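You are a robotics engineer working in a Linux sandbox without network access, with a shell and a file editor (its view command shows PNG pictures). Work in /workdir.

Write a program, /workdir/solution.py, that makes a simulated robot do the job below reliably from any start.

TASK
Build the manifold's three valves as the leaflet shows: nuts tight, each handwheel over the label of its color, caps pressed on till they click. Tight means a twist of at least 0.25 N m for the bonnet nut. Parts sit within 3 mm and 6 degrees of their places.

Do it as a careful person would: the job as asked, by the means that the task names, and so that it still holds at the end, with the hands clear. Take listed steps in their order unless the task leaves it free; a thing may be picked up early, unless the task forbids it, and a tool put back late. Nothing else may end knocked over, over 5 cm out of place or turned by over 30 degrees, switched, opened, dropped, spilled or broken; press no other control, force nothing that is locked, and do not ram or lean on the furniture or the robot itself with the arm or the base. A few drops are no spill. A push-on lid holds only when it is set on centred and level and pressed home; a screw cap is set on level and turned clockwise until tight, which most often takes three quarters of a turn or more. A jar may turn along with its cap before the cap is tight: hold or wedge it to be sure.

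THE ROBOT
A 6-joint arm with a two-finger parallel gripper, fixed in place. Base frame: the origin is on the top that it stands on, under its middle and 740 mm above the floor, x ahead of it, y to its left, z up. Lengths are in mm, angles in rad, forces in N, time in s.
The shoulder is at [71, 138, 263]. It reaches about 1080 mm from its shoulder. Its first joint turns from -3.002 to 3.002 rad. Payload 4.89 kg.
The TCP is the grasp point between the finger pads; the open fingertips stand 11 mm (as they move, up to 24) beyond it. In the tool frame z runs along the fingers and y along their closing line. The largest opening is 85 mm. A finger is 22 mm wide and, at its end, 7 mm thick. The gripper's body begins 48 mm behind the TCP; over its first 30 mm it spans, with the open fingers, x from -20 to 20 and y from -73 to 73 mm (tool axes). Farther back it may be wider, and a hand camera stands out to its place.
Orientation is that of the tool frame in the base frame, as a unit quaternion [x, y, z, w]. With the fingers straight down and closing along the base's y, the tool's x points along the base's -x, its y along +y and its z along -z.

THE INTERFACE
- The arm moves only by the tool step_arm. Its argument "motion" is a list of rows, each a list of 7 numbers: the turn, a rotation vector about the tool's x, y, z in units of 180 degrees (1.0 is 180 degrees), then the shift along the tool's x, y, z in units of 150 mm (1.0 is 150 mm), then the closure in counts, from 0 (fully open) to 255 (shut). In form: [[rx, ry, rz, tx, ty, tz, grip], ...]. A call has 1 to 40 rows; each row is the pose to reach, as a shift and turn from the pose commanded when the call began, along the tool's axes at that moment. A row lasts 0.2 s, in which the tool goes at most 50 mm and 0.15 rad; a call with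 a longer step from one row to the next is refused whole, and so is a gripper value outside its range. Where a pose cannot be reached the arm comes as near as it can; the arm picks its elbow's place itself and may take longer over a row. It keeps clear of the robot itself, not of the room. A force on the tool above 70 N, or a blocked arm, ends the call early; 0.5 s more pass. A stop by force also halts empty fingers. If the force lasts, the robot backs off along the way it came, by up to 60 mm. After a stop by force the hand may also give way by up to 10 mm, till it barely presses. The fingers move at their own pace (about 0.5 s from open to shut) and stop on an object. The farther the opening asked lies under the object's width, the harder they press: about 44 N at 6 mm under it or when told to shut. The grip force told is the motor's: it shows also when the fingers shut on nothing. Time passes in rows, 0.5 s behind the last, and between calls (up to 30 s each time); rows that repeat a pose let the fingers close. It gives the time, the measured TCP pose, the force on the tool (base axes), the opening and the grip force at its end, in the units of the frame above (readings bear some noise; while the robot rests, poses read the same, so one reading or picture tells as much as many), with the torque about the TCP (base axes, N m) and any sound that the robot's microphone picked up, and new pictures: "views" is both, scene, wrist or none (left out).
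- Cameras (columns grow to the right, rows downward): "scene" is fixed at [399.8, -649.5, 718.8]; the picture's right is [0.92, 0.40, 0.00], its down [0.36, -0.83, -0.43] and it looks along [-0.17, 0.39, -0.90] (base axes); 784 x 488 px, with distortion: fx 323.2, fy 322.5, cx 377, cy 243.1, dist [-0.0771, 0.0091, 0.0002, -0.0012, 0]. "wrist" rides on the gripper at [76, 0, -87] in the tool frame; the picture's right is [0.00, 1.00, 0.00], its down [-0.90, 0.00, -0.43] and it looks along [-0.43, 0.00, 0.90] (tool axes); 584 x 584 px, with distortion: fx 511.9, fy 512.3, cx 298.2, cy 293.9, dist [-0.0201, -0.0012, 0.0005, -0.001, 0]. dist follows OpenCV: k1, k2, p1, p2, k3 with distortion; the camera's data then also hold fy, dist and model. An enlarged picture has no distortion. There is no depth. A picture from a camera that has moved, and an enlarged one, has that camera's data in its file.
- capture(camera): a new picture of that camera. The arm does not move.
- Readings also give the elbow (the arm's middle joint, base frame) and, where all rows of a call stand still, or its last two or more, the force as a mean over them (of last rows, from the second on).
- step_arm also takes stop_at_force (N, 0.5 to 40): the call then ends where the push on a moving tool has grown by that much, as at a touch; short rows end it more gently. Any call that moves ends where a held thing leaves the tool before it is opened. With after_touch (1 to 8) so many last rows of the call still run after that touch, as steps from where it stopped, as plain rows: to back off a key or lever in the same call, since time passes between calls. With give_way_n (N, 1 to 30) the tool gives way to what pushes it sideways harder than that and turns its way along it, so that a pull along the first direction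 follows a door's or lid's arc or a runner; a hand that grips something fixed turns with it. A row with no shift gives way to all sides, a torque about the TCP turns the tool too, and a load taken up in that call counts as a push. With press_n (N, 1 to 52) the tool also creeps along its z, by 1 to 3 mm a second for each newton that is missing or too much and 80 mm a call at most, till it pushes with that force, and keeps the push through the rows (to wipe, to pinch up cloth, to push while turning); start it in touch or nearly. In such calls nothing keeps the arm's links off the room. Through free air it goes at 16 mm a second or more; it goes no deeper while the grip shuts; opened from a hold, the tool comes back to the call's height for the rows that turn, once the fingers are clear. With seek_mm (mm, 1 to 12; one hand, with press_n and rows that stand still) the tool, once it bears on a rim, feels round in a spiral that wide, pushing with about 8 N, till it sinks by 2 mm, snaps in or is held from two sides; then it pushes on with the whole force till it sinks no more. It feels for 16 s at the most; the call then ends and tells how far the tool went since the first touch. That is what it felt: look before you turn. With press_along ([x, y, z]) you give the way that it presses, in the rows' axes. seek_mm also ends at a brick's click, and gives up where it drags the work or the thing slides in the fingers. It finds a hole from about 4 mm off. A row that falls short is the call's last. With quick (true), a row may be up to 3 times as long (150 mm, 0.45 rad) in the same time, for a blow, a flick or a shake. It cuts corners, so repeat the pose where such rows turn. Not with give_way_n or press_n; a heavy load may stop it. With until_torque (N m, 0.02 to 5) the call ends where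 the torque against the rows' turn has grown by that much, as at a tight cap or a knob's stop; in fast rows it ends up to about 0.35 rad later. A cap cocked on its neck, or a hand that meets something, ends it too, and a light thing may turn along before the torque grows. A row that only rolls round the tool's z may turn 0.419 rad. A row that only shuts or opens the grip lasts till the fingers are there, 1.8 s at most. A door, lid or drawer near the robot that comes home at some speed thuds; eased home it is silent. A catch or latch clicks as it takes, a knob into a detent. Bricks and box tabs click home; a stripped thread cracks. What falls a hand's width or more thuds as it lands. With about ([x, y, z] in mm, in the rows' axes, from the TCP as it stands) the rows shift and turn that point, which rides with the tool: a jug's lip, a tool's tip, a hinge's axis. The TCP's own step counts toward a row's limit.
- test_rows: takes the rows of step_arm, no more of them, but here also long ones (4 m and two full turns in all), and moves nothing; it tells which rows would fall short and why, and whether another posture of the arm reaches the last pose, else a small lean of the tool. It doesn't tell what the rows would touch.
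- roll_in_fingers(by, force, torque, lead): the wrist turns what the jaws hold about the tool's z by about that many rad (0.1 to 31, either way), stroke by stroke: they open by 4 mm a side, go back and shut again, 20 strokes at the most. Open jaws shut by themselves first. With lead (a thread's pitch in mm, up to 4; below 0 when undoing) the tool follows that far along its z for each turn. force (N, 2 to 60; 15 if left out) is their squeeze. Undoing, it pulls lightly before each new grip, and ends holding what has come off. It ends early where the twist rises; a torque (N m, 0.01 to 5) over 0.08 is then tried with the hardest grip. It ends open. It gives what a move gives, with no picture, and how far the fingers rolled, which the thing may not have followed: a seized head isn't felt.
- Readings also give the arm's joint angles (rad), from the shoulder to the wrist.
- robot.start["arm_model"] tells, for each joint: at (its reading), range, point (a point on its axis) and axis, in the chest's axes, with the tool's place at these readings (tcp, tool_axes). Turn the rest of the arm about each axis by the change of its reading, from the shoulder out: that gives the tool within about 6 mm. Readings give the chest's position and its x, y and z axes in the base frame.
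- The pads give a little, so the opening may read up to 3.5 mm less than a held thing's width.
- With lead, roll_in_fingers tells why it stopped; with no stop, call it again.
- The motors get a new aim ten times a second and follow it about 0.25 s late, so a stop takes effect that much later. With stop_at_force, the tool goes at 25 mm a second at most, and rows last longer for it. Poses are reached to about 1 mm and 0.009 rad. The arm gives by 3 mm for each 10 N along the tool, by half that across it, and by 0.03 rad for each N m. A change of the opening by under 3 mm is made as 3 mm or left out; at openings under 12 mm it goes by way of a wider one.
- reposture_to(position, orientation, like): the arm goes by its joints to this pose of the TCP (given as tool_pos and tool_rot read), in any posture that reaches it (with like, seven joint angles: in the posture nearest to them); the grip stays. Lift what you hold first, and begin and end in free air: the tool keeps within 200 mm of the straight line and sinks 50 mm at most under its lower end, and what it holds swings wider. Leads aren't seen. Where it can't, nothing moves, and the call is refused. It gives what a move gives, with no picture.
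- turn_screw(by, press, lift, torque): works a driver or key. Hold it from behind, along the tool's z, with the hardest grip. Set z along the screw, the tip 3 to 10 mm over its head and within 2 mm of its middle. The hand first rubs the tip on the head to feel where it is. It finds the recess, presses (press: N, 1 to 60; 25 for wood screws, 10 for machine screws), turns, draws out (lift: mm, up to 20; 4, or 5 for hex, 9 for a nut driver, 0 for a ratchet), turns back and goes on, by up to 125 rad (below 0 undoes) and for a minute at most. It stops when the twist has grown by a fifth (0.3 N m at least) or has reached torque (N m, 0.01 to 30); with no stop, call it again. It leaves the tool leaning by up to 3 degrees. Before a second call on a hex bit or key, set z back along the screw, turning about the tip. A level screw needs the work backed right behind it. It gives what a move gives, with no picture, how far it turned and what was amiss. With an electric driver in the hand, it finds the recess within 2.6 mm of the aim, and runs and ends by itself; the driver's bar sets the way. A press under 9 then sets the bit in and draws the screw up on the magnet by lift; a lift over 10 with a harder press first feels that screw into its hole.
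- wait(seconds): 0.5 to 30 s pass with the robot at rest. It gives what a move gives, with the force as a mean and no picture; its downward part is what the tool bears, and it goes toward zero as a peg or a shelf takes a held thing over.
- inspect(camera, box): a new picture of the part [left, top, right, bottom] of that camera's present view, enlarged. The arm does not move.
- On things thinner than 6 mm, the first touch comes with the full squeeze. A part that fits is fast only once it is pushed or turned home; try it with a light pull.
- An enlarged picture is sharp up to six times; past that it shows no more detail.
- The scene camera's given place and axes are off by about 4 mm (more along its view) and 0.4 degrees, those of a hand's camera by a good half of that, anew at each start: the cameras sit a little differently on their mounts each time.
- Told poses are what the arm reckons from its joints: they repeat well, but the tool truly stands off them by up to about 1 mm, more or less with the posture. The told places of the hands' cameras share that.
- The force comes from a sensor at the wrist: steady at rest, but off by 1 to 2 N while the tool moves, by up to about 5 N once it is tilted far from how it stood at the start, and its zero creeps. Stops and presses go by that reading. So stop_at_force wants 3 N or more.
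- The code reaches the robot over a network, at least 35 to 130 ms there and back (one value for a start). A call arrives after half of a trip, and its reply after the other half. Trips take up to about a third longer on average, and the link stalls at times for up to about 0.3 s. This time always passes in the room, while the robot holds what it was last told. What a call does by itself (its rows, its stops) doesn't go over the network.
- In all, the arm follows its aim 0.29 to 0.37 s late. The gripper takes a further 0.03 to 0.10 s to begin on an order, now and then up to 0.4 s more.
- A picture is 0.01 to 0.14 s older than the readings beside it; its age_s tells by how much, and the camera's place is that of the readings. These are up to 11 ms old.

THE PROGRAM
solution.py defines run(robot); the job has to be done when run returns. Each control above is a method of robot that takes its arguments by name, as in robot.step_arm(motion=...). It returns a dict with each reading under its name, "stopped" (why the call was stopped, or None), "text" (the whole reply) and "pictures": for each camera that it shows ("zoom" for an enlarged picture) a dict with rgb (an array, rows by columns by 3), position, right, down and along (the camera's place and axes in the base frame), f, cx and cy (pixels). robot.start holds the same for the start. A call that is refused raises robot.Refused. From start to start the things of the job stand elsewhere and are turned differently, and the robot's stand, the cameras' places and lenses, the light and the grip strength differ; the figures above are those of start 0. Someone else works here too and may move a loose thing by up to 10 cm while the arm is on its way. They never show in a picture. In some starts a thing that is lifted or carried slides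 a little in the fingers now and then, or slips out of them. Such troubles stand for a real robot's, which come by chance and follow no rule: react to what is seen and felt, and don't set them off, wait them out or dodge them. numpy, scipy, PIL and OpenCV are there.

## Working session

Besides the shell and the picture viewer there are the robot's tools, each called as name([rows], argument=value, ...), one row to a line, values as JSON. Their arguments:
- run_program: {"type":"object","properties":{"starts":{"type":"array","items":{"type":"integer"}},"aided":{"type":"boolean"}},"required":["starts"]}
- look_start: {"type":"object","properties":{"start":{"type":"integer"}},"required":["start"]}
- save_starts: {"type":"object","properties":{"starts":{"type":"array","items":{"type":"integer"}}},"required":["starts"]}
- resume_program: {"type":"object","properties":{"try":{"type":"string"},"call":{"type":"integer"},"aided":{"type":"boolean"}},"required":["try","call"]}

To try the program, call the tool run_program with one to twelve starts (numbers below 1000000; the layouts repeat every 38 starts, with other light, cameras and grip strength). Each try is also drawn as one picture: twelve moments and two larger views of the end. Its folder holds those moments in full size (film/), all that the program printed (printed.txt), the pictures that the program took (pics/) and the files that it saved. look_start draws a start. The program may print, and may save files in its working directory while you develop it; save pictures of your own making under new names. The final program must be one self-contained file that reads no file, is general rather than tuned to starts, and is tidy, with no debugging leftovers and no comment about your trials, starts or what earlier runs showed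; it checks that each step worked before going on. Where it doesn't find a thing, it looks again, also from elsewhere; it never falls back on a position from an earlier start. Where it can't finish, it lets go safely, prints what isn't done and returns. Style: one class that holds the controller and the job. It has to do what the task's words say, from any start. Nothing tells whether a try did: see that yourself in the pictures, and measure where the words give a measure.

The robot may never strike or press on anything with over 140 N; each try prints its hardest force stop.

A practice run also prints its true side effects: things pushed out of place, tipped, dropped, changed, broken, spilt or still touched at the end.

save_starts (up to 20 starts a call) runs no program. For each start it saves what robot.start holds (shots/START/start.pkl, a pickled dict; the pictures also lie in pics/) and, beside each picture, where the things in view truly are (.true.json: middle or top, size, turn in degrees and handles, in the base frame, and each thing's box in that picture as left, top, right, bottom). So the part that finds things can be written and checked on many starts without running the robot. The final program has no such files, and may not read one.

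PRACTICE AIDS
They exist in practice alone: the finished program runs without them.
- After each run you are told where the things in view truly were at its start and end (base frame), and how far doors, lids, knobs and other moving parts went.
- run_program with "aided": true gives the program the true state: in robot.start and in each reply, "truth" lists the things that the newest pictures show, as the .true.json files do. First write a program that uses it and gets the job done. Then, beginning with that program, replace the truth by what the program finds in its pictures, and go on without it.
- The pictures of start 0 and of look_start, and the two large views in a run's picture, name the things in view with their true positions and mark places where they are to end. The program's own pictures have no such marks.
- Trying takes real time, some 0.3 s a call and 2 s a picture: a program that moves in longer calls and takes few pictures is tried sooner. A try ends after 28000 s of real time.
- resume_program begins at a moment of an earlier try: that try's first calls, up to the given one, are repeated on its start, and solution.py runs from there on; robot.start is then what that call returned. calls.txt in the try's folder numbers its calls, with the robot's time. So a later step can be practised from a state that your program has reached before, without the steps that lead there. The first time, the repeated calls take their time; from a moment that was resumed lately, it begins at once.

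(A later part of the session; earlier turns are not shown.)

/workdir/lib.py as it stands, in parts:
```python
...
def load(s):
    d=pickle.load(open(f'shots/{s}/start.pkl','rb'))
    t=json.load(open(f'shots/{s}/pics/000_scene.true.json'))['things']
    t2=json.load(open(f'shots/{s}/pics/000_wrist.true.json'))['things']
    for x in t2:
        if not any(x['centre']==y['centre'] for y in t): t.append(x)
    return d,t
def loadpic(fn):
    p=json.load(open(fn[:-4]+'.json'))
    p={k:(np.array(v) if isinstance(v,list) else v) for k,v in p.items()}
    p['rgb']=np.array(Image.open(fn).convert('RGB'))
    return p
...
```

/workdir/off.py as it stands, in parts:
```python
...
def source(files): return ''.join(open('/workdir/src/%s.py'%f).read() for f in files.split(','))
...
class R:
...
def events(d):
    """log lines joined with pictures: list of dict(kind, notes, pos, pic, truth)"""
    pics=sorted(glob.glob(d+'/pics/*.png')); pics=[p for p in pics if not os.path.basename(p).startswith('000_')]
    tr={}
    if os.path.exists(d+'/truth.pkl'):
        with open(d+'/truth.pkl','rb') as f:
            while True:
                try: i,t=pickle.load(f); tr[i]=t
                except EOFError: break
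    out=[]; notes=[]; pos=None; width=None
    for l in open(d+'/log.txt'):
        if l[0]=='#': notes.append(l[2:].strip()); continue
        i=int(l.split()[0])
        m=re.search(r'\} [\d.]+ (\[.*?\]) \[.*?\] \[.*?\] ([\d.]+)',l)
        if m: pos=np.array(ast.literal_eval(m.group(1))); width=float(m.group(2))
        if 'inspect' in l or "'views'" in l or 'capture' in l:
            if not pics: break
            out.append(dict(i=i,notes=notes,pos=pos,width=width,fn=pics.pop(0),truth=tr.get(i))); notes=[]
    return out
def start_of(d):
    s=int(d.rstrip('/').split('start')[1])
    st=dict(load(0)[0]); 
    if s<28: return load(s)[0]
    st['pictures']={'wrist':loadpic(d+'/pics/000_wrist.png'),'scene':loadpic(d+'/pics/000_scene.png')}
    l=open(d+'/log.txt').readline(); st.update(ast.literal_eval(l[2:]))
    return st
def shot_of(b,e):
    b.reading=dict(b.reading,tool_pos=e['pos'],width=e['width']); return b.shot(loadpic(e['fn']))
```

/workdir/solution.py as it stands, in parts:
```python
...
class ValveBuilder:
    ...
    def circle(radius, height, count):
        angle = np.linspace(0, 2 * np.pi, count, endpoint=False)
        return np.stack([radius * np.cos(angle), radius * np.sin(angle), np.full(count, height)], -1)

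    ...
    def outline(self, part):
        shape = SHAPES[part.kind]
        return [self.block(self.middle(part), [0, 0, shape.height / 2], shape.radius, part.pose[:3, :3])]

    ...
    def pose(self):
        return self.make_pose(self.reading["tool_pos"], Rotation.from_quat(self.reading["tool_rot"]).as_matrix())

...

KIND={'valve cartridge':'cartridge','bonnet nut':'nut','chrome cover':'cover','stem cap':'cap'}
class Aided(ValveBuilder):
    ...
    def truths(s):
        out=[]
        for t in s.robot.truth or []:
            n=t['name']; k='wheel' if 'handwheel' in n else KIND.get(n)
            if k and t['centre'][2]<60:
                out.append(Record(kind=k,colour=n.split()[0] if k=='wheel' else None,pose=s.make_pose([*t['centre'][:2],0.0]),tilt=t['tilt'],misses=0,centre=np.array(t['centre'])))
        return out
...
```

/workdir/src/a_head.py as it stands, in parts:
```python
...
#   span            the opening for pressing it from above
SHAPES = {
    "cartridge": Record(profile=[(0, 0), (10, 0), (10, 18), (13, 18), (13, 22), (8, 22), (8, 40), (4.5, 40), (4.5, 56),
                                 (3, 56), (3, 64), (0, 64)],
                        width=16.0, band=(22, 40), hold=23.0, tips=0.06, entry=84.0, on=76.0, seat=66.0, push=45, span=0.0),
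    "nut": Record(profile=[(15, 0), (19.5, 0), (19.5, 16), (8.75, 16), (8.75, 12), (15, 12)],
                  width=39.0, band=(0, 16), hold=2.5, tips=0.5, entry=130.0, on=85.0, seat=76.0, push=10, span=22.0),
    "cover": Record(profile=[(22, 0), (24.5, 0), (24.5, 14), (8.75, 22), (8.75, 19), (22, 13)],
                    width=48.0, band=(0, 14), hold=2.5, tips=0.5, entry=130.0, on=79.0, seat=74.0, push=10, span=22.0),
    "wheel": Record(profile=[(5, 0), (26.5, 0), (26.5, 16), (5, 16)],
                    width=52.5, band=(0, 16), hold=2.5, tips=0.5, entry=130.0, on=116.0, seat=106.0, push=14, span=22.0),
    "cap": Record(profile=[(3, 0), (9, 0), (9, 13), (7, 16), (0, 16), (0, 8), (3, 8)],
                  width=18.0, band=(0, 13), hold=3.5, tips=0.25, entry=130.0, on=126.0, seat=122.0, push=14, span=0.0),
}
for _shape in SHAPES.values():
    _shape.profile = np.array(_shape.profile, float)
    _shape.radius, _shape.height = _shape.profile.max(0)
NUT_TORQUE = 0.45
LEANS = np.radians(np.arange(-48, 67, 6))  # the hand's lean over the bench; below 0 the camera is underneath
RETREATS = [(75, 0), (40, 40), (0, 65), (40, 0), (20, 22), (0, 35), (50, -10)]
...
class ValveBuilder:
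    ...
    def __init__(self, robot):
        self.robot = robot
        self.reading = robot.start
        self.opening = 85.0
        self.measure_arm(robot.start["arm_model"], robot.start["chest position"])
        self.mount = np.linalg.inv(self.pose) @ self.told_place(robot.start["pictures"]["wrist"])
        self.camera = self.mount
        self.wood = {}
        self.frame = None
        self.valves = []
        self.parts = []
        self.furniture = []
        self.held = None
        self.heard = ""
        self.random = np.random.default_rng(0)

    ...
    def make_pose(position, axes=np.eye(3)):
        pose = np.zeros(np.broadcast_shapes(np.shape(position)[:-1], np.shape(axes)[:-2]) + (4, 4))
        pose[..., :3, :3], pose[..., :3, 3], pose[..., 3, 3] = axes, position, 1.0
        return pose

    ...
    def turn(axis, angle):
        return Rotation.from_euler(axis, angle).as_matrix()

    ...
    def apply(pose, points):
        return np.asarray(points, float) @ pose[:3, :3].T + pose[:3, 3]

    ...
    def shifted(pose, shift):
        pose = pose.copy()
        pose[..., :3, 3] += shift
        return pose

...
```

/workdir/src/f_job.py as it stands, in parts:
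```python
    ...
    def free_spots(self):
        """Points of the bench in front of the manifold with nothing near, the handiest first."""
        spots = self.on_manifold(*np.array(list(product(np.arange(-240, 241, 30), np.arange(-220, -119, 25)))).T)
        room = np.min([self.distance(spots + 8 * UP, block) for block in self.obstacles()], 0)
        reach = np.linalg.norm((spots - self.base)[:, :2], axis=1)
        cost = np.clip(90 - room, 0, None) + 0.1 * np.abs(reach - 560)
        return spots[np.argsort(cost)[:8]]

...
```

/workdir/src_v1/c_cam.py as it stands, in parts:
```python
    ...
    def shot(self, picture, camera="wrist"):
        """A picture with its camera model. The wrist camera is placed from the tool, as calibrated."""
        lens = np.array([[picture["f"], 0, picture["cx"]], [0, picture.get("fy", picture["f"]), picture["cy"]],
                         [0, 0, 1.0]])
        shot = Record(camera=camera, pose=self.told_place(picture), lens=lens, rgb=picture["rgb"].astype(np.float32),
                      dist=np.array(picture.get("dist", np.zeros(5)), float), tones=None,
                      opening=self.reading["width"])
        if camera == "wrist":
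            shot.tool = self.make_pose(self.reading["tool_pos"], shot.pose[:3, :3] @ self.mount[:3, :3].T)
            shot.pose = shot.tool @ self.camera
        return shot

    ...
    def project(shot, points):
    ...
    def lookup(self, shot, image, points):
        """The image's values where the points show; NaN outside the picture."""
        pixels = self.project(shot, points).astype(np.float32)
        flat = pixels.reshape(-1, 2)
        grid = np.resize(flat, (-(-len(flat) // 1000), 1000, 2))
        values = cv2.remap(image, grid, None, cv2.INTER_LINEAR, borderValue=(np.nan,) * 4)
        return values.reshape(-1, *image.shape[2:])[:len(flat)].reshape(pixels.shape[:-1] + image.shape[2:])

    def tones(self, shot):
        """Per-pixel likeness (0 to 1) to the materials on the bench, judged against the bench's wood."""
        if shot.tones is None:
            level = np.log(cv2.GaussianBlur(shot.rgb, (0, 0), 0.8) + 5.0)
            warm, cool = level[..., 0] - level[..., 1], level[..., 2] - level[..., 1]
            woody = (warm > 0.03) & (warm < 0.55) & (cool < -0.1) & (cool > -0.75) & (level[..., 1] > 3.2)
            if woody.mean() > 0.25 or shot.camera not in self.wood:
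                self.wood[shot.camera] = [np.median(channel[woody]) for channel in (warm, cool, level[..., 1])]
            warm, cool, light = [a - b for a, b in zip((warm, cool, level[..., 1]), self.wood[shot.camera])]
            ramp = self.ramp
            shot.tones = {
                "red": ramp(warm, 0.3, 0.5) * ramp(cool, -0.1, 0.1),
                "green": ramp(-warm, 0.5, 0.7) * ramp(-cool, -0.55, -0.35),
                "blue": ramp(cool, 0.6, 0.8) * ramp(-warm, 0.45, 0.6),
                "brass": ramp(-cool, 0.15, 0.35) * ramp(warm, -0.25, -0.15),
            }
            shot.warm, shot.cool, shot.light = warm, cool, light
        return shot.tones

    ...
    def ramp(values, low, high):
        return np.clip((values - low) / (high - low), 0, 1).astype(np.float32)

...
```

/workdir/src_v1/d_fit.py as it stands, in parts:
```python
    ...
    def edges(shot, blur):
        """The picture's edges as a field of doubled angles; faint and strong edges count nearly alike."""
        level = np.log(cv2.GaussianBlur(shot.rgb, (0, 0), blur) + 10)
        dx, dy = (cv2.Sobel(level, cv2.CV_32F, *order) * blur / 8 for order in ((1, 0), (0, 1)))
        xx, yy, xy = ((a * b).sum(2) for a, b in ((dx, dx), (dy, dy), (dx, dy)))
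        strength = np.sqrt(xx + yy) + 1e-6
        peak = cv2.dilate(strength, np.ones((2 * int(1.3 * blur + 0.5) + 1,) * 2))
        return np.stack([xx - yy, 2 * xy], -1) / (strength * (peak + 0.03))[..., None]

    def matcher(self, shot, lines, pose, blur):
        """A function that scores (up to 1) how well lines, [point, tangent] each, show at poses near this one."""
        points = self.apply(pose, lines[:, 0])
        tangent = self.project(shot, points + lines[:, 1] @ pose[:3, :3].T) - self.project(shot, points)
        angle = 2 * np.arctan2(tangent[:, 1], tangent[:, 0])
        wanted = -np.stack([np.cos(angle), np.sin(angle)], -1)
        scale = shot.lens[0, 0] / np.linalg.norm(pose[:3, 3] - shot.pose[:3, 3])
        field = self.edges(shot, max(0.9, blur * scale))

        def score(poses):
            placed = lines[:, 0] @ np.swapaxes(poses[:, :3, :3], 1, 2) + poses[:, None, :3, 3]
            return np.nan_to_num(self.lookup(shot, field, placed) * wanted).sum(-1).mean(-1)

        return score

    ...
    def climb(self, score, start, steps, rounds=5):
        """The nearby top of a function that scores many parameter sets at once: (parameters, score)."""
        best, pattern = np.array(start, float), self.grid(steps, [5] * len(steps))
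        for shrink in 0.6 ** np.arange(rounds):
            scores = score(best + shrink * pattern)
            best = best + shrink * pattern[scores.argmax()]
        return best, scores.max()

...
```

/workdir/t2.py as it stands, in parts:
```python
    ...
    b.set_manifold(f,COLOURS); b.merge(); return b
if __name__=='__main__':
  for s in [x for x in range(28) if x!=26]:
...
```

View /tmp/s.png

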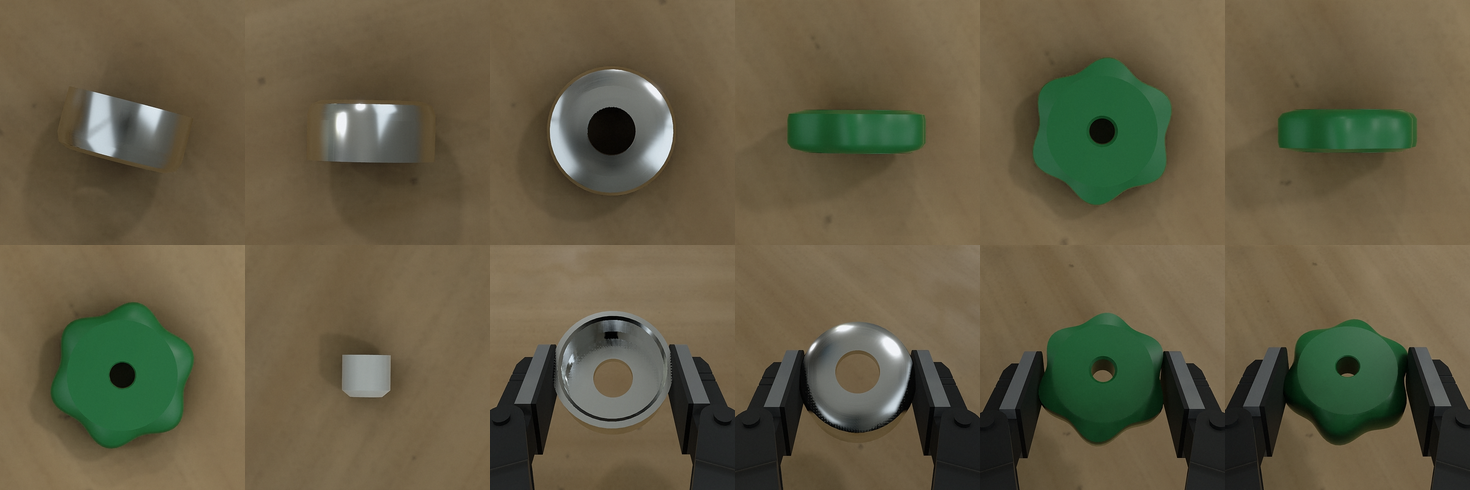

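```bash
cd /workdir && python3 - <<'E'
s=open('src/f_job.py').read()
s=s.replace("0.1 * np.abs(reach - 560)","0.3 * np.clip(np.abs(reach - 590) - 70, 0, None)")
open('src/f_job.py','w').write(s)
s=open('src/c_cam.py').read()
s=s.replace("tones=None,\n","tones=None, edges={},\n")
s=s.replace('''                "brass": ramp(-cool, 0.15, 0.35) * ramp(warm, -0.25, -0.15),
''','''                "brass": ramp(-cool, 0.15, 0.35) * ramp(warm, -0.25, -0.15),
                "grey": ramp(cool - warm, 0.2, 0.4) * ramp(-warm, -0.05, 0.05) * ramp(warm, -0.6, -0.45)
                * ramp(-cool, -0.85, -0.7),
''')
s=s.replace('''        flat = pixels.reshape(-1, 2)
        grid = np.resize(flat, (-(-len(flat) // 1000), 1000, 2))
''','''        flat = pixels.reshape(-1, 2)
        grid = np.resize(flat, (len(flat) // 1000 + 1, 1000, 2))
''')
open('src/c_cam.py','w').write(s)
s=open('src/d_fit.py').read()
s=s.replace('''        level = np.log(cv2.GaussianBlur(shot.rgb, (0, 0), blur) + 10)
''','''        if blur in shot.edges:
            return shot.edges[blur]
        level = np.log(cv2.GaussianBlur(shot.rgb, (0, 0), blur) + 10)
''')
s=s.replace('''        return np.stack([xx - yy, 2 * xy], -1) / (strength * (peak + 0.03))[..., None]
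''','''        shot.edges[blur] = np.stack([xx - yy, 2 * xy], -1) / (strength * (peak + 0.03))[..., None]
        return shot.edges[blur]
''')
s=s.replace("field = self.edges(shot, max(0.9, blur * scale))","field = self.edges(shot, 0.9 * 1.4 ** max(0, round(np.log(blur * scale / 0.9) / np.log(1.4))))")
s=s.replace("self.grid(steps, [5] * len(steps))","self.grid(steps, [5 if len(steps) < 4 else 3] * len(steps))")
open('src/d_fit.py','w').write(s)
s=open('src/a_head.py').read()
a=s.index("SHAPES = {"); b=s.index("LEANS =")
s=s[:a]+'''SHAPES = {
    "cartridge": Record(profile=[(0, 0), (9, 0), (10, 1), (10, 18), (13, 18), (13, 22), (8, 22), (8, 40), (4.5, 40),
                                 (4.5, 56), (3, 56), (3, 64), (0, 64)], soft=(1,), lobes=0.0,
                        width=16.0, band=(22, 40), hold=23.0, tips=0.06, entry=84.0, on=76.0, seat=66.0, push=45, span=0.0),
    "nut": Record(profile=[(16, 0), (19.3, 0), (19.3, 16), (8.75, 16), (8.75, 13), (16, 13)], soft=(), lobes=0.0,
                  width=39.0, band=(0, 16), hold=2.5, tips=0.5, entry=130.0, on=85.0, seat=76.0, push=10, span=22.0),
    "cover": Record(profile=[(22, 0), (24.3, 0), (24.3, 19), (22.5, 21.5), (8.75, 22), (8.75, 19), (22, 19)], soft=(2,), lobes=0.0,
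                    width=48.0, band=(0, 19), hold=2.5, tips=0.5, entry=130.0, on=79.0, seat=74.0, push=10, span=22.0),
    "wheel": Record(profile=[(5.8, 0), (23, 0), (25.3, 1.5), (25.3, 13), (21.5, 16), (4.8, 16), (4.8, 1)], soft=(), lobes=2.0,
                    width=52.5, band=(0, 16), hold=2.5, tips=0.5, entry=130.0, on=116.0, seat=106.0, push=14, span=22.0),
    "cap": Record(profile=[(3.2, 0), (9, 0), (9, 13), (6.5, 16), (0, 16), (0, 8), (3.2, 8)], soft=(), lobes=0.0,
                  width=18.0, band=(0, 13), hold=3.5, tips=0.25, entry=130.0, on=126.0, seat=122.0, push=14, span=0.0),
}
for _shape in SHAPES.values():
    _shape.profile = np.array(_shape.profile, float)
    _shape.radius, _shape.height = _shape.profile.max(0) + (_shape.lobes, 0)
NUT_TORQUE = 0.45
'''+s[b:]
open('src/a_head.py','w').write(s)
E
cat > src/e_parts.py <<'E'

    # ------------------------------------------------------------------ what a part looks like

    @staticmethod
    def revolve(shape, radius, height, angle):
        radius = radius + shape.lobes * np.cos(6 * angle) * np.clip(radius - 24, 0, 1)
        return np.stack(np.broadcast_arrays(radius * np.cos(angle), radius * np.sin(angle), height), -1)

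    @staticmethod
    def in_sight(shape, eye, points):
        """Which points of a part are not hidden by the part itself, all in its own frame."""
        solid = cv2.fillPoly(np.zeros((280, 130), np.uint8), [np.int32(np.round(4 * shape.profile + (0, 8)))], 1)
        solid = cv2.erode(solid, np.ones((5, 5)))
        rays = (eye - points) / np.linalg.norm(eye - points, axis=-1, keepdims=True)
        x, y, z = np.moveaxis(points[:, None] + rays[:, None] * np.geomspace(0.8, 50, 48)[:, None], -1, 0)
        radius = np.hypot(x, y)
        radius -= shape.lobes * np.cos(6 * np.arctan2(y, x)) * (radius > 20)
        return ~solid[np.clip(4 * z + 8.5, 0, 279).astype(int), np.clip(4 * radius + 0.5, 0, 129).astype(int)].any(1)

    @staticmethod
    def thinned(weights, count):
        """Indices of an even sample, each as likely as its weight."""
        total = np.cumsum(weights) + 1e-9
        return np.minimum(np.searchsorted(total, (np.arange(count) + 0.5) / count * total[-1]), len(total) - 1)

    def edge_lines(self, shape, eye):
        """A part's sharp rims and its outline as seen from the eye: ([point, tangent] each, their whole length)."""
        angle = np.linspace(0, 2 * np.pi, 72, endpoint=False)
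        along = np.linspace(0.05, 0.95, 10)
        starts, ends = [], []
        for index, (a, b) in enumerate(zip(shape.profile, np.roll(shape.profile, -1, 0))):
            if a[0] > 0 and index not in shape.soft:
                starts.append(self.revolve(shape, *a, angle))
                ends.append(np.roll(starts[-1], -1, 0))
            if b[1] > a[1] and not shape.lobes:
                cosine = (a[0] + (b[0] - a[0]) * (eye[2] - a[1]) / (b[1] - a[1])) / max(np.hypot(*eye[:2]), 1e-6)
                for side in (-1, 1) if abs(cosine) < 1 else ():
                    turned = np.arctan2(eye[1], eye[0]) + side * np.arccos(cosine)
                    starts.append(self.revolve(shape, *(a + (b - a) * (along[:, None] - 0.05)).T, turned))
                    ends.append(self.revolve(shape, *(a + (b - a) * (along[:, None] + 0.05)).T, turned))
        starts, ends = np.vstack(starts), np.vstack(ends)
        points, steps = (starts + ends) / 2, ends - starts
        lengths = np.linalg.norm(np.cross(steps, eye / np.linalg.norm(eye)), axis=1) * self.in_sight(shape, eye, points)
        lines = np.stack([points, steps / np.linalg.norm(steps, axis=1, keepdims=True)], 1)
        return lines[self.thinned(lengths, 160)], lengths.sum(), points

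    def face_points(self, kind, eye, up):
        """Points spread over the faces that show the part's own colour; chrome only does where it mirrors the room."""
        shape = SHAPES[kind]
        corners, steps = shape.profile, np.roll(shape.profile, -1, 0) - shape.profile
        count = 900
        which = self.thinned(np.linalg.norm(steps, axis=1) * (corners[:, 0] + steps[:, 0] / 2), count)
        radius, height = (corners[which] + steps[which] * (0.1 + np.arange(count) * 0.7549 % 0.8)[:, None]).T
        angle = np.arange(count) * 2.39996
        points = self.revolve(shape, radius, height, angle)
        out, down = (steps[which] / np.linalg.norm(steps[which], axis=1, keepdims=True)).T[::-1]
        normals = np.c_[out * np.cos(angle), out * np.sin(angle), -down]
        sight = eye / np.linalg.norm(eye)
        facing = normals @ sight
        weights = facing * (facing > 0.2)
        if kind == "cover":
            weights *= 0.001 + (2 * facing * (normals @ up) - sight @ up > 0.1)
        points = points[self.thinned(weights, 120)]
        return points[self.in_sight(shape, eye, points)]

    def part_matcher(self, shot, part, pose, blur):
        """A function that tells how well the picture shows the part at poses near this one.

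        It returns the evidence, which grows with every edge that is explained, or with parts=True the shares of its
        edges and of its faces that show, and how far its colour spills over its outline.
        """
        shape, tones = SHAPES[part.kind], self.tones(shot)
        eye = self.apply(np.linalg.inv(pose), shot.pose[:3, 3])
        lines, length, rims = self.edge_lines(shape, eye)
        edges = self.matcher(shot, lines, pose, blur)
        faces = self.face_points(part.kind, eye, pose[2, :3])
        outward = np.cross(eye, self.circle(1, 0, 24) @ shot.pose[:3, :3].T @ pose[:3, :3])
        outward /= np.linalg.norm(outward, axis=1, keepdims=True)
        halo = rims[(rims @ outward.T).argmax(0)] + 2.5 * outward
        tone = tones[part.colour or ("brass" if part.kind in ("nut", "cartridge") else "grey")]
        white = (faces[:, 2] < 17.9) & (part.kind == "cartridge")

        def shown(image, points, poses):
            placed = points @ np.swapaxes(poses[:, :3, :3], 1, 2) + poses[:, None, :3, 3]
            return np.nan_to_num(self.lookup(shot, image, placed)).sum(-1)

        def score(poses, parts=False):
            face = (shown(tone, faces[~white], poses) + shown(tones["grey"], faces[white], poses)) / max(len(faces), 1)
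            edge, spill = edges(poses), shown(tone, halo, poses) / len(halo)
            if parts:
                return edge, face, spill
            return (edge - 0.2) * length / (10 * shape.radius + 3 * shape.height) + 0.6 * face - 0.4 * spill

        return score
E
cat > t7.py <<'E'
from off import *
exec(source('a_head,b_arm,c_cam,d_fit,e_parts'))
KIND={'valve cartridge':'cartridge','bonnet nut':'nut','chrome cover':'cover','stem cap':'cap'}
class B(ValveBuilder):
    def note(s,*a): pass
def tparts(b,truth):
    out=[]
    for t in truth or []:
        n=t['name']; k='wheel' if 'handwheel' in n else KIND.get(n)
        if k: out.append(Record(kind=k,colour=n.split()[0] if k=='wheel' else None,centre=np.array(t['centre']),tilt=t['tilt'],yaw=t['yaw']))
    return out
def builder(d):
    r=R(); r.start=start_of(d); b=B(r); b.tones(b.shot(r.start['pictures']['wrist'])) 
    for l in open(d+'/log.txt'):
        if l.startswith('# calibration'):
            x=np.array(ast.literal_eval(l[14:l.index(']')+1])); b.camera=b.mount@b.make_pose(x[:3],Rotation.from_rotvec(x[3:6]/300).as_matrix())
    ev=events(d); b.wood={}
    b.tones(shot_of(b,ev[1])); return b,ev
def samples(d):
    """(tag, shot, part with true pose)"""
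    b,ev=builder(d); axis={}
    for e in ev:
        if 'zoom' not in e['fn']: continue
        n=[x for x in e['notes'] if x.split()[0] in('hover','hold','POSE')]
        if not n: continue
        tag,kind=n[-1].split()[:2]; sh=shot_of(b,e)
        c=[p for p in tparts(b,e['truth']) if p.kind==kind and (p.centre[2]>40)==(tag=='hold') or p.kind==kind and tag=='hold']
        if not c: continue
        p=min(c,key=lambda p:np.linalg.norm(b.project(sh,p.centre)-292)+(np.linalg.norm(p.centre-e['pos']) if tag=='hold' else 0)*20)
        if tag!='hold' and np.linalg.norm(b.project(sh,p.centre)-292)>120: continue
        if tag=='POSE': axis[kind]=np.array(ast.literal_eval('['+n[-1].split('[')[2].split(']')[0]+']'))
        a=axis.get(kind,np.array([1.,0,0]))
        if tag=='hold':
            if 'flip' in open(d+'/solution.py').read().lower().split('class guard')[1]:
                sw=float(n[-1].split()[-1]); a=sh.tool[:3,:3]@[np.sin(sw),0,-np.cos(sw)]; p.tilt=np.degrees(np.arccos(a[2]))
            elif p.tilt>3: continue
        Rm=b.turn('z',np.arctan2(a[1],a[0]))@b.turn('y',np.radians(p.tilt))
        p.pose=b.make_pose(p.centre-Rm[:,2]*SHAPES[kind].height/2,Rm)
        yield b,tag,sh,p,e
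def overlay(b,sh,p,size=330):
    eye=b.apply(np.linalg.inv(p.pose),sh.pose[:3,3]); L,_,_=b.edge_lines(SHAPES[p.kind],eye)
    im=np.clip(sh.rgb*1.4,0,255).astype(np.uint8).copy()
    uv=b.project(sh,b.apply(p.pose,L[:,0]))
    lo,hi=uv.min(0),uv.max(0); c=(lo+hi)/2; h=(hi-lo).max()*0.58; k=size/2/h
    im=cv2.warpAffine(im,np.array([[k,0,size/2-k*c[0]],[0,k,size/2-k*c[1]]]),(size,size),flags=cv2.INTER_CUBIC)
    for u in (uv-c)*k+size/2: cv2.circle(im,(int(u[0]*8),int(u[1]*8)),8,(255,0,255),-1,cv2.LINE_AA,3)
    return im
def sheet(ims,cols):
    ims=ims+[np.zeros_like(ims[0])]*(-len(ims)%cols)
    cv2.imwrite('/tmp/s.png',np.vstack([np.hstack(ims[i:i+cols]) for i in range(0,len(ims),cols)])[...,::-1])
def polish(b,sh,p):
    if p.kind=='wheel':
        c=[p.pose@b.make_pose([0,0,0],b.turn('z',a)) for a in np.radians(np.arange(0,60,6))]
        p.pose=max(c,key=lambda q:b.part_matcher(sh,p,q,1.0)(q[None])[0])
    for blur,st in ((1.0,2),(0.4,0.8),(0.25,0.4)):
        sc=b.part_matcher(sh,p,p.pose,blur); P=p.pose
        f=lambda x: b.shifted(P@b.make_pose([0,0,0],Rotation.from_rotvec(x[:,3:]/25).as_matrix()),x[:,:3])
        x,q=b.climb(lambda x:sc(f(x)),[0]*6,[st]*6,5); p.pose=f(x[None])[0]
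    return sc(p.pose[None],True)
if __name__=='__main__':
    D=[]
    for d in ['runs/017_start2','runs/018_start3','runs/018_start8','runs/021_start2','runs/021_start13','runs/022_start3','runs/022_start9']:
        for b,tag,sh,p,e in samples(d):
            q=polish(b,sh,p); sh.edges={}; D.append((tag,p.kind,p.colour,p.tilt,p.pose,e['fn'],sh.pose,sh.lens,[x[0] for x in q]))
    pickle.dump(D,open('fit.pkl','wb'))
    for k in SHAPES:
        for tag in ('hover','hold','POSE'):
            q=np.array([x[-1] for x in D if x[0]==tag and x[1]==k]); print(k,tag,len(q),q.mean(0).round(2),q.min(0).round(2)[:2])
E
time python3 t7.py
```

```text
cartridge hover 13 [0.5 0.9 0. ] [0.41 0.72]
cartridge hold 13 [0.31 0.67 0.15] [0.18 0.55]
cartridge POSE 4 [0.55 0.99 0.  ] [0.42 0.98]
nut hover 17 [0.55 0.98 0.  ] [0.47 0.92]
nut hold 15 [0.5  0.94 0.04] [0.35 0.62]
nut POSE 5 [0.59 1.   0.  ] [0.41 1.  ]
cover hover 20 [0.62 0.93 0.  ] [0.43 0.69]
cover hold 15 [0.45 0.9  0.17] [0.3  0.74]
cover POSE 5 [0.52 0.97 0.  ] [0.45 0.94]
wheel hover 19 [0.53 0.88 0.  ] [0.36 0.6 ]
wheel hold 13 [0.48 0.8  0.02] [0.38 0.56]
wheel POSE 4 [0.56 0.94 0.  ] [0.53 0.9 ]
cap hover 21 [0.63 0.72 0.  ] [0.41 0.29]
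cap hold 21 [0.49 0.8  0.21] [0.36 0.55]
cap POSE 12 [0.72 0.98 0.  ] [0.52 0.95]
real	1m11.792s
user	1m10.829s
sys	0m2.526s
```

```bash
cd /workdir && cat > t8.py <<'E'
from t7 import *
D=pickle.load(open('fit.pkl','rb')); b=builder('runs/017_start2')[0]
def mk(x):
    sh=Record(camera='wrist',pose=x[6],lens=x[7],rgb=loadpic(x[5])['rgb'].astype(np.float32),dist=np.zeros(5),tones=None,edges={})
    return sh,Record(kind=x[1],colour=x[2],pose=x[4])
if __name__=='__main__':
    ims=[]
    for lo,hi in ((0,5),(80,110),(170,181)):
        for k in SHAPES:
            c=[x for x in D if x[1]==k and lo<=x[3]<=hi and x[0]=='hover'] or [x for x in D if x[1]==k and x[0]=='hold']
            ims.append(overlay(b,*mk(c[0]),300))
    sheet(ims,5)
E
python3 t8.py
```

```text
(no output)
```

View /tmp/s.png

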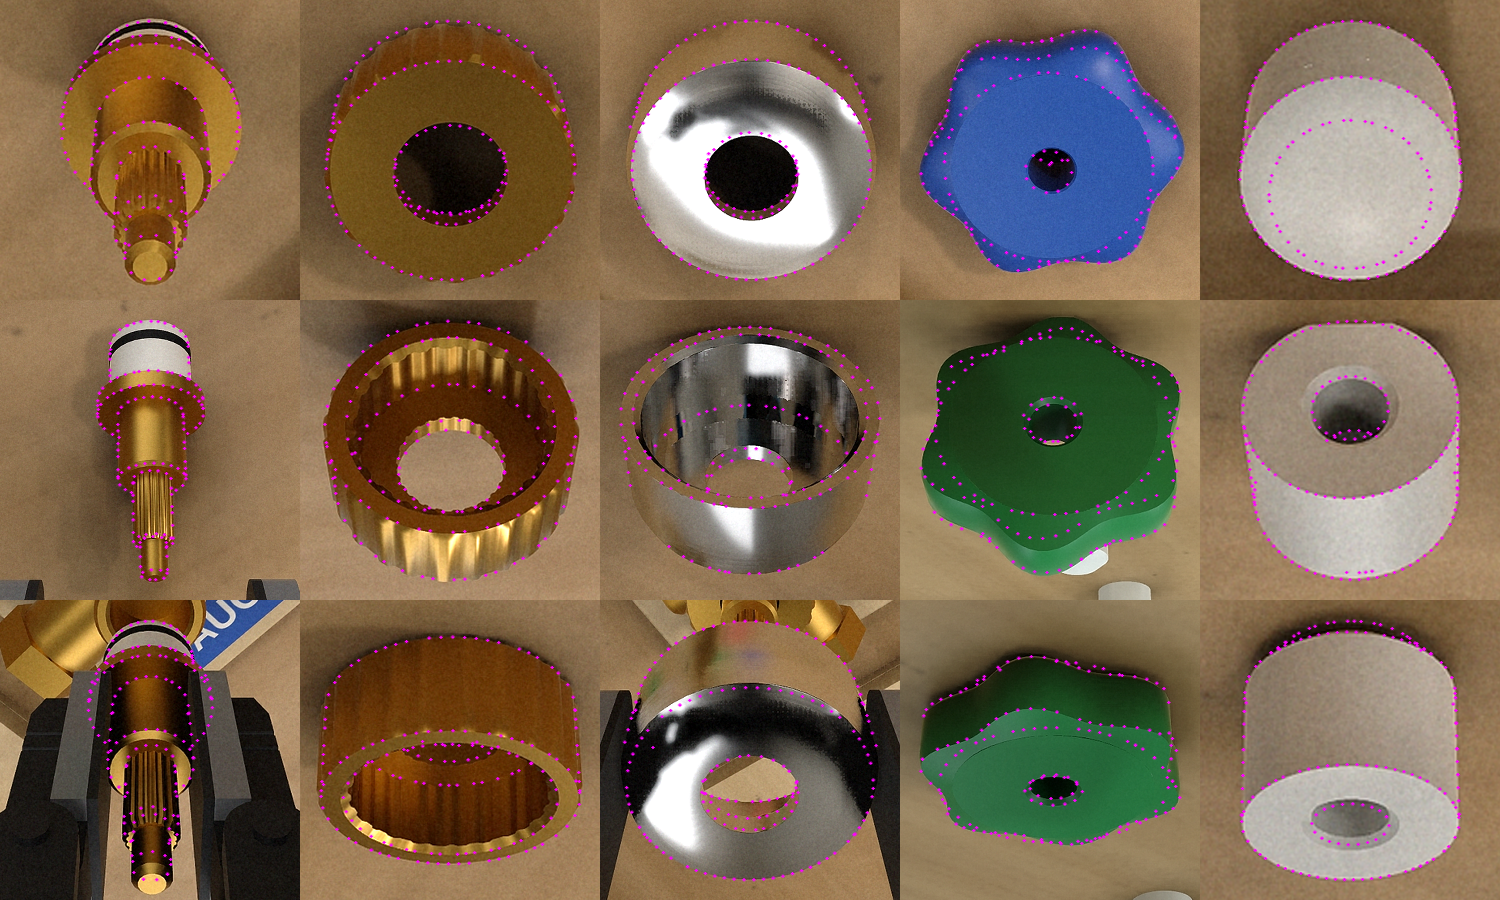

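```bash
cd /workdir && cat > t9.py <<'E'
from t7 import *
import sys
INIT={'cartridge':([(0,0),(9,0),(10,1),(10,4),(10,6.5),(10,18),(13,18),(13,22),(8,22),(8,39.2),(7.2,40),(4.5,40),(4.5,56),(3,56),(3,63.2),(2.2,64),(0,64)],(1,)),
 'nut':([(16,0),(19,0),(19.3,.5),(19.3,15.5),(18.7,16),(9,16),(8.75,13),(16,13)],(2,3,7)),
 'cover':([(21.5,0),(24.3,0),(24.3,20),(23.3,21.5),(9,22),(9,19),(21.5,19)],(2,6)),
 'wheel':([(5.8,0),(22,0),(25.3,1.5),(25.3,13),(21.5,16),(4.8,16),(4.8,1)],()),
 'cap':([(4.2,0),(9,0),(9,13),(6.5,15.5),(0,16),(0,8),(3.2,8),(3.2,1)],(3,6))}
k=sys.argv[1]; S=SHAPES[k]; S.profile=np.array(INIT[k][0],float); S.soft=INIT[k][1]
D=[]
for d in ['runs/021_start2','runs/021_start13','runs/022_start3','runs/022_start9','runs/017_start2','runs/018_start3','runs/018_start8']:
    for b,tag,sh,p,e in samples(d):
        if p.kind==k and len(D)<34: p.true=p.pose.copy(); D.append((b,sh,p))
def pol(b,sh,p,steps):
    for blur,st in steps:
        sc=b.part_matcher(sh,p,p.pose,blur); P=p.pose
        f=lambda x: b.shifted(P@b.make_pose([0,0,0],Rotation.from_rotvec(x[:,3:]/25).as_matrix()),x[:,:3])
        v=sh.pose[:3,2]
        def g(x):
            Q=f(x); return sc(Q)-0.02*((Q[:,:3,3]-p.true[:3,3])@v)**2-(10 if p.tilt in(0,180) else 0)*(1-Q[:,:3,2]@p.true[:3,2])*10
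        x,q=b.climb(g,[0]*6,[st]*6,4); p.pose=f(x[None])[0]
    return sc(p.pose[None],True)[0][0]
for b,sh,p in D:
    if k=='wheel':
        c=[p.pose@b.make_pose([0,0,0],b.turn('z',a)) for a in np.radians(np.arange(0,60,6))]
        p.pose=max(c,key=lambda q:b.part_matcher(sh,p,q,1.0)(q[None])[0])
    pol(b,sh,p,((1,2),(.4,.8)))
ang=np.linspace(0,2*np.pi,72,endpoint=False)
def ring(i,G):
    tot=np.zeros(len(G)); n=0
    for b,sh,p in D:
        eye=b.apply(np.linalg.inv(p.pose),sh.pose[:3,3]); P=b.revolve(S,*S.profile[i],ang); T=b.revolve(S,*S.profile[i],ang+.01)
        vis=b.in_sight(S,eye,P)
        if vis.sum()<3: continue
        t=b.project(sh,b.apply(p.pose,T[vis]))-b.project(sh,b.apply(p.pose,P[vis])); a=2*np.arctan2(t[:,1],t[:,0]); w=-np.c_[np.cos(a),np.sin(a)]
        Q=b.revolve(S,S.profile[i,0]+G[:,:1],S.profile[i,1]+G[:,1:],ang[vis])
        tot+=np.nan_to_num(b.lookup(sh,b.edges(sh,0.9*1.4),b.apply(p.pose,Q))*w).sum((1,2)); n+=vis.sum()
    return tot/max(n,1)
for it in range(3):
    G=D[0][0].grid((0.9,1.2),(13,13)); res=[]
    for i in range(len(S.profile)):
        if S.profile[i,0]==0: res.append(0); continue
        r=ring(i,G); j=(r-0.01*(G**2).sum(1)).argmax(); res.append(r[j])
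        if i not in S.soft and r[j]>0.2: S.profile[i]+=G[j]
    if k=='wheel':
        o=[]
        for L in (1.4,1.7,2,2.3,2.6):
            S.lobes=L; o.append((ring(2,G[84:85])[0]+ring(3,G[84:85])[0],L))
        S.lobes=max(o)[1]
    q=[pol(b,sh,p,((.4,.5),(.25,.3))) for b,sh,p in D]
print(k,S.lobes,np.round(np.mean(q),2),[(round(float(a),2),round(float(z),2),round(float(r),2)) for (a,z),r in zip(S.profile,res)])
E
(for k in cartridge nut cap; do python3 t9.py $k; done) & (for k in cover wheel; do python3 t9.py $k; done); wait
```

```text
cartridge 0.0 0.51 [(0.0, 0.0, 0.0), (9.0, 0.0, 0.6), (9.85, 1.0, 0.49), (10.0, 4.0, 0.69), (10.0, 6.3, 0.67), (9.7, 18.0, 0.79), (13.0, 18.2, 0.6), (13.0, 22.0, 0.45), (8.15, 22.2, 0.37), (7.1, 40.0, 0.51), (7.05, 40.0, 0.52), (4.5, 39.8, 0.31), (4.5, 56.0, 0.19), (3.0, 56.0, 0.29), (3.0, 63.2, 0.37), (2.05, 64.2, 0.39), (0.0, 64.0, 0.0)]
cover 0.0 0.49 [(21.8, 0.0, 0.45), (24.0, 0.0, 0.43), (24.3, 20.0, 0.22), (22.85, 21.3, 0.43), (8.85, 22.6, 0.42), (8.55, 19.2, 0.38), (21.5, 19.0, -0.0)]
nut 0.0 0.61 [(16.0, 0.0, 0.52), (19.0, 0.0, 0.51), (19.3, 0.5, 0.49), (19.3, 15.5, 0.53), (18.7, 16.0, 0.55), (8.85, 16.0, 0.66), (8.75, 12.0, 0.45), (16.0, 13.0, 0.17)]
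wheel 2 0.53 [(5.5, 0.2, 0.37), (22.6, 0.2, 0.24), (25.3, 1.7, 0.47), (25.0, 13.4, 0.48), (20.6, 15.8, 0.43), (4.8, 15.4, 0.61), (4.8, 1.2, 0.42)]
cap 0.0 0.65 [(4.05, 0.0, 0.54), (9.0, 0.0, 0.65), (9.0, 13.0, 0.5), (6.5, 15.5, 0.3), (0.0, 16.0, 0.0), (0.0, 8.0, 0.0), (3.2, 8.0, 0.59), (3.2, 0.8, 0.67)]
```

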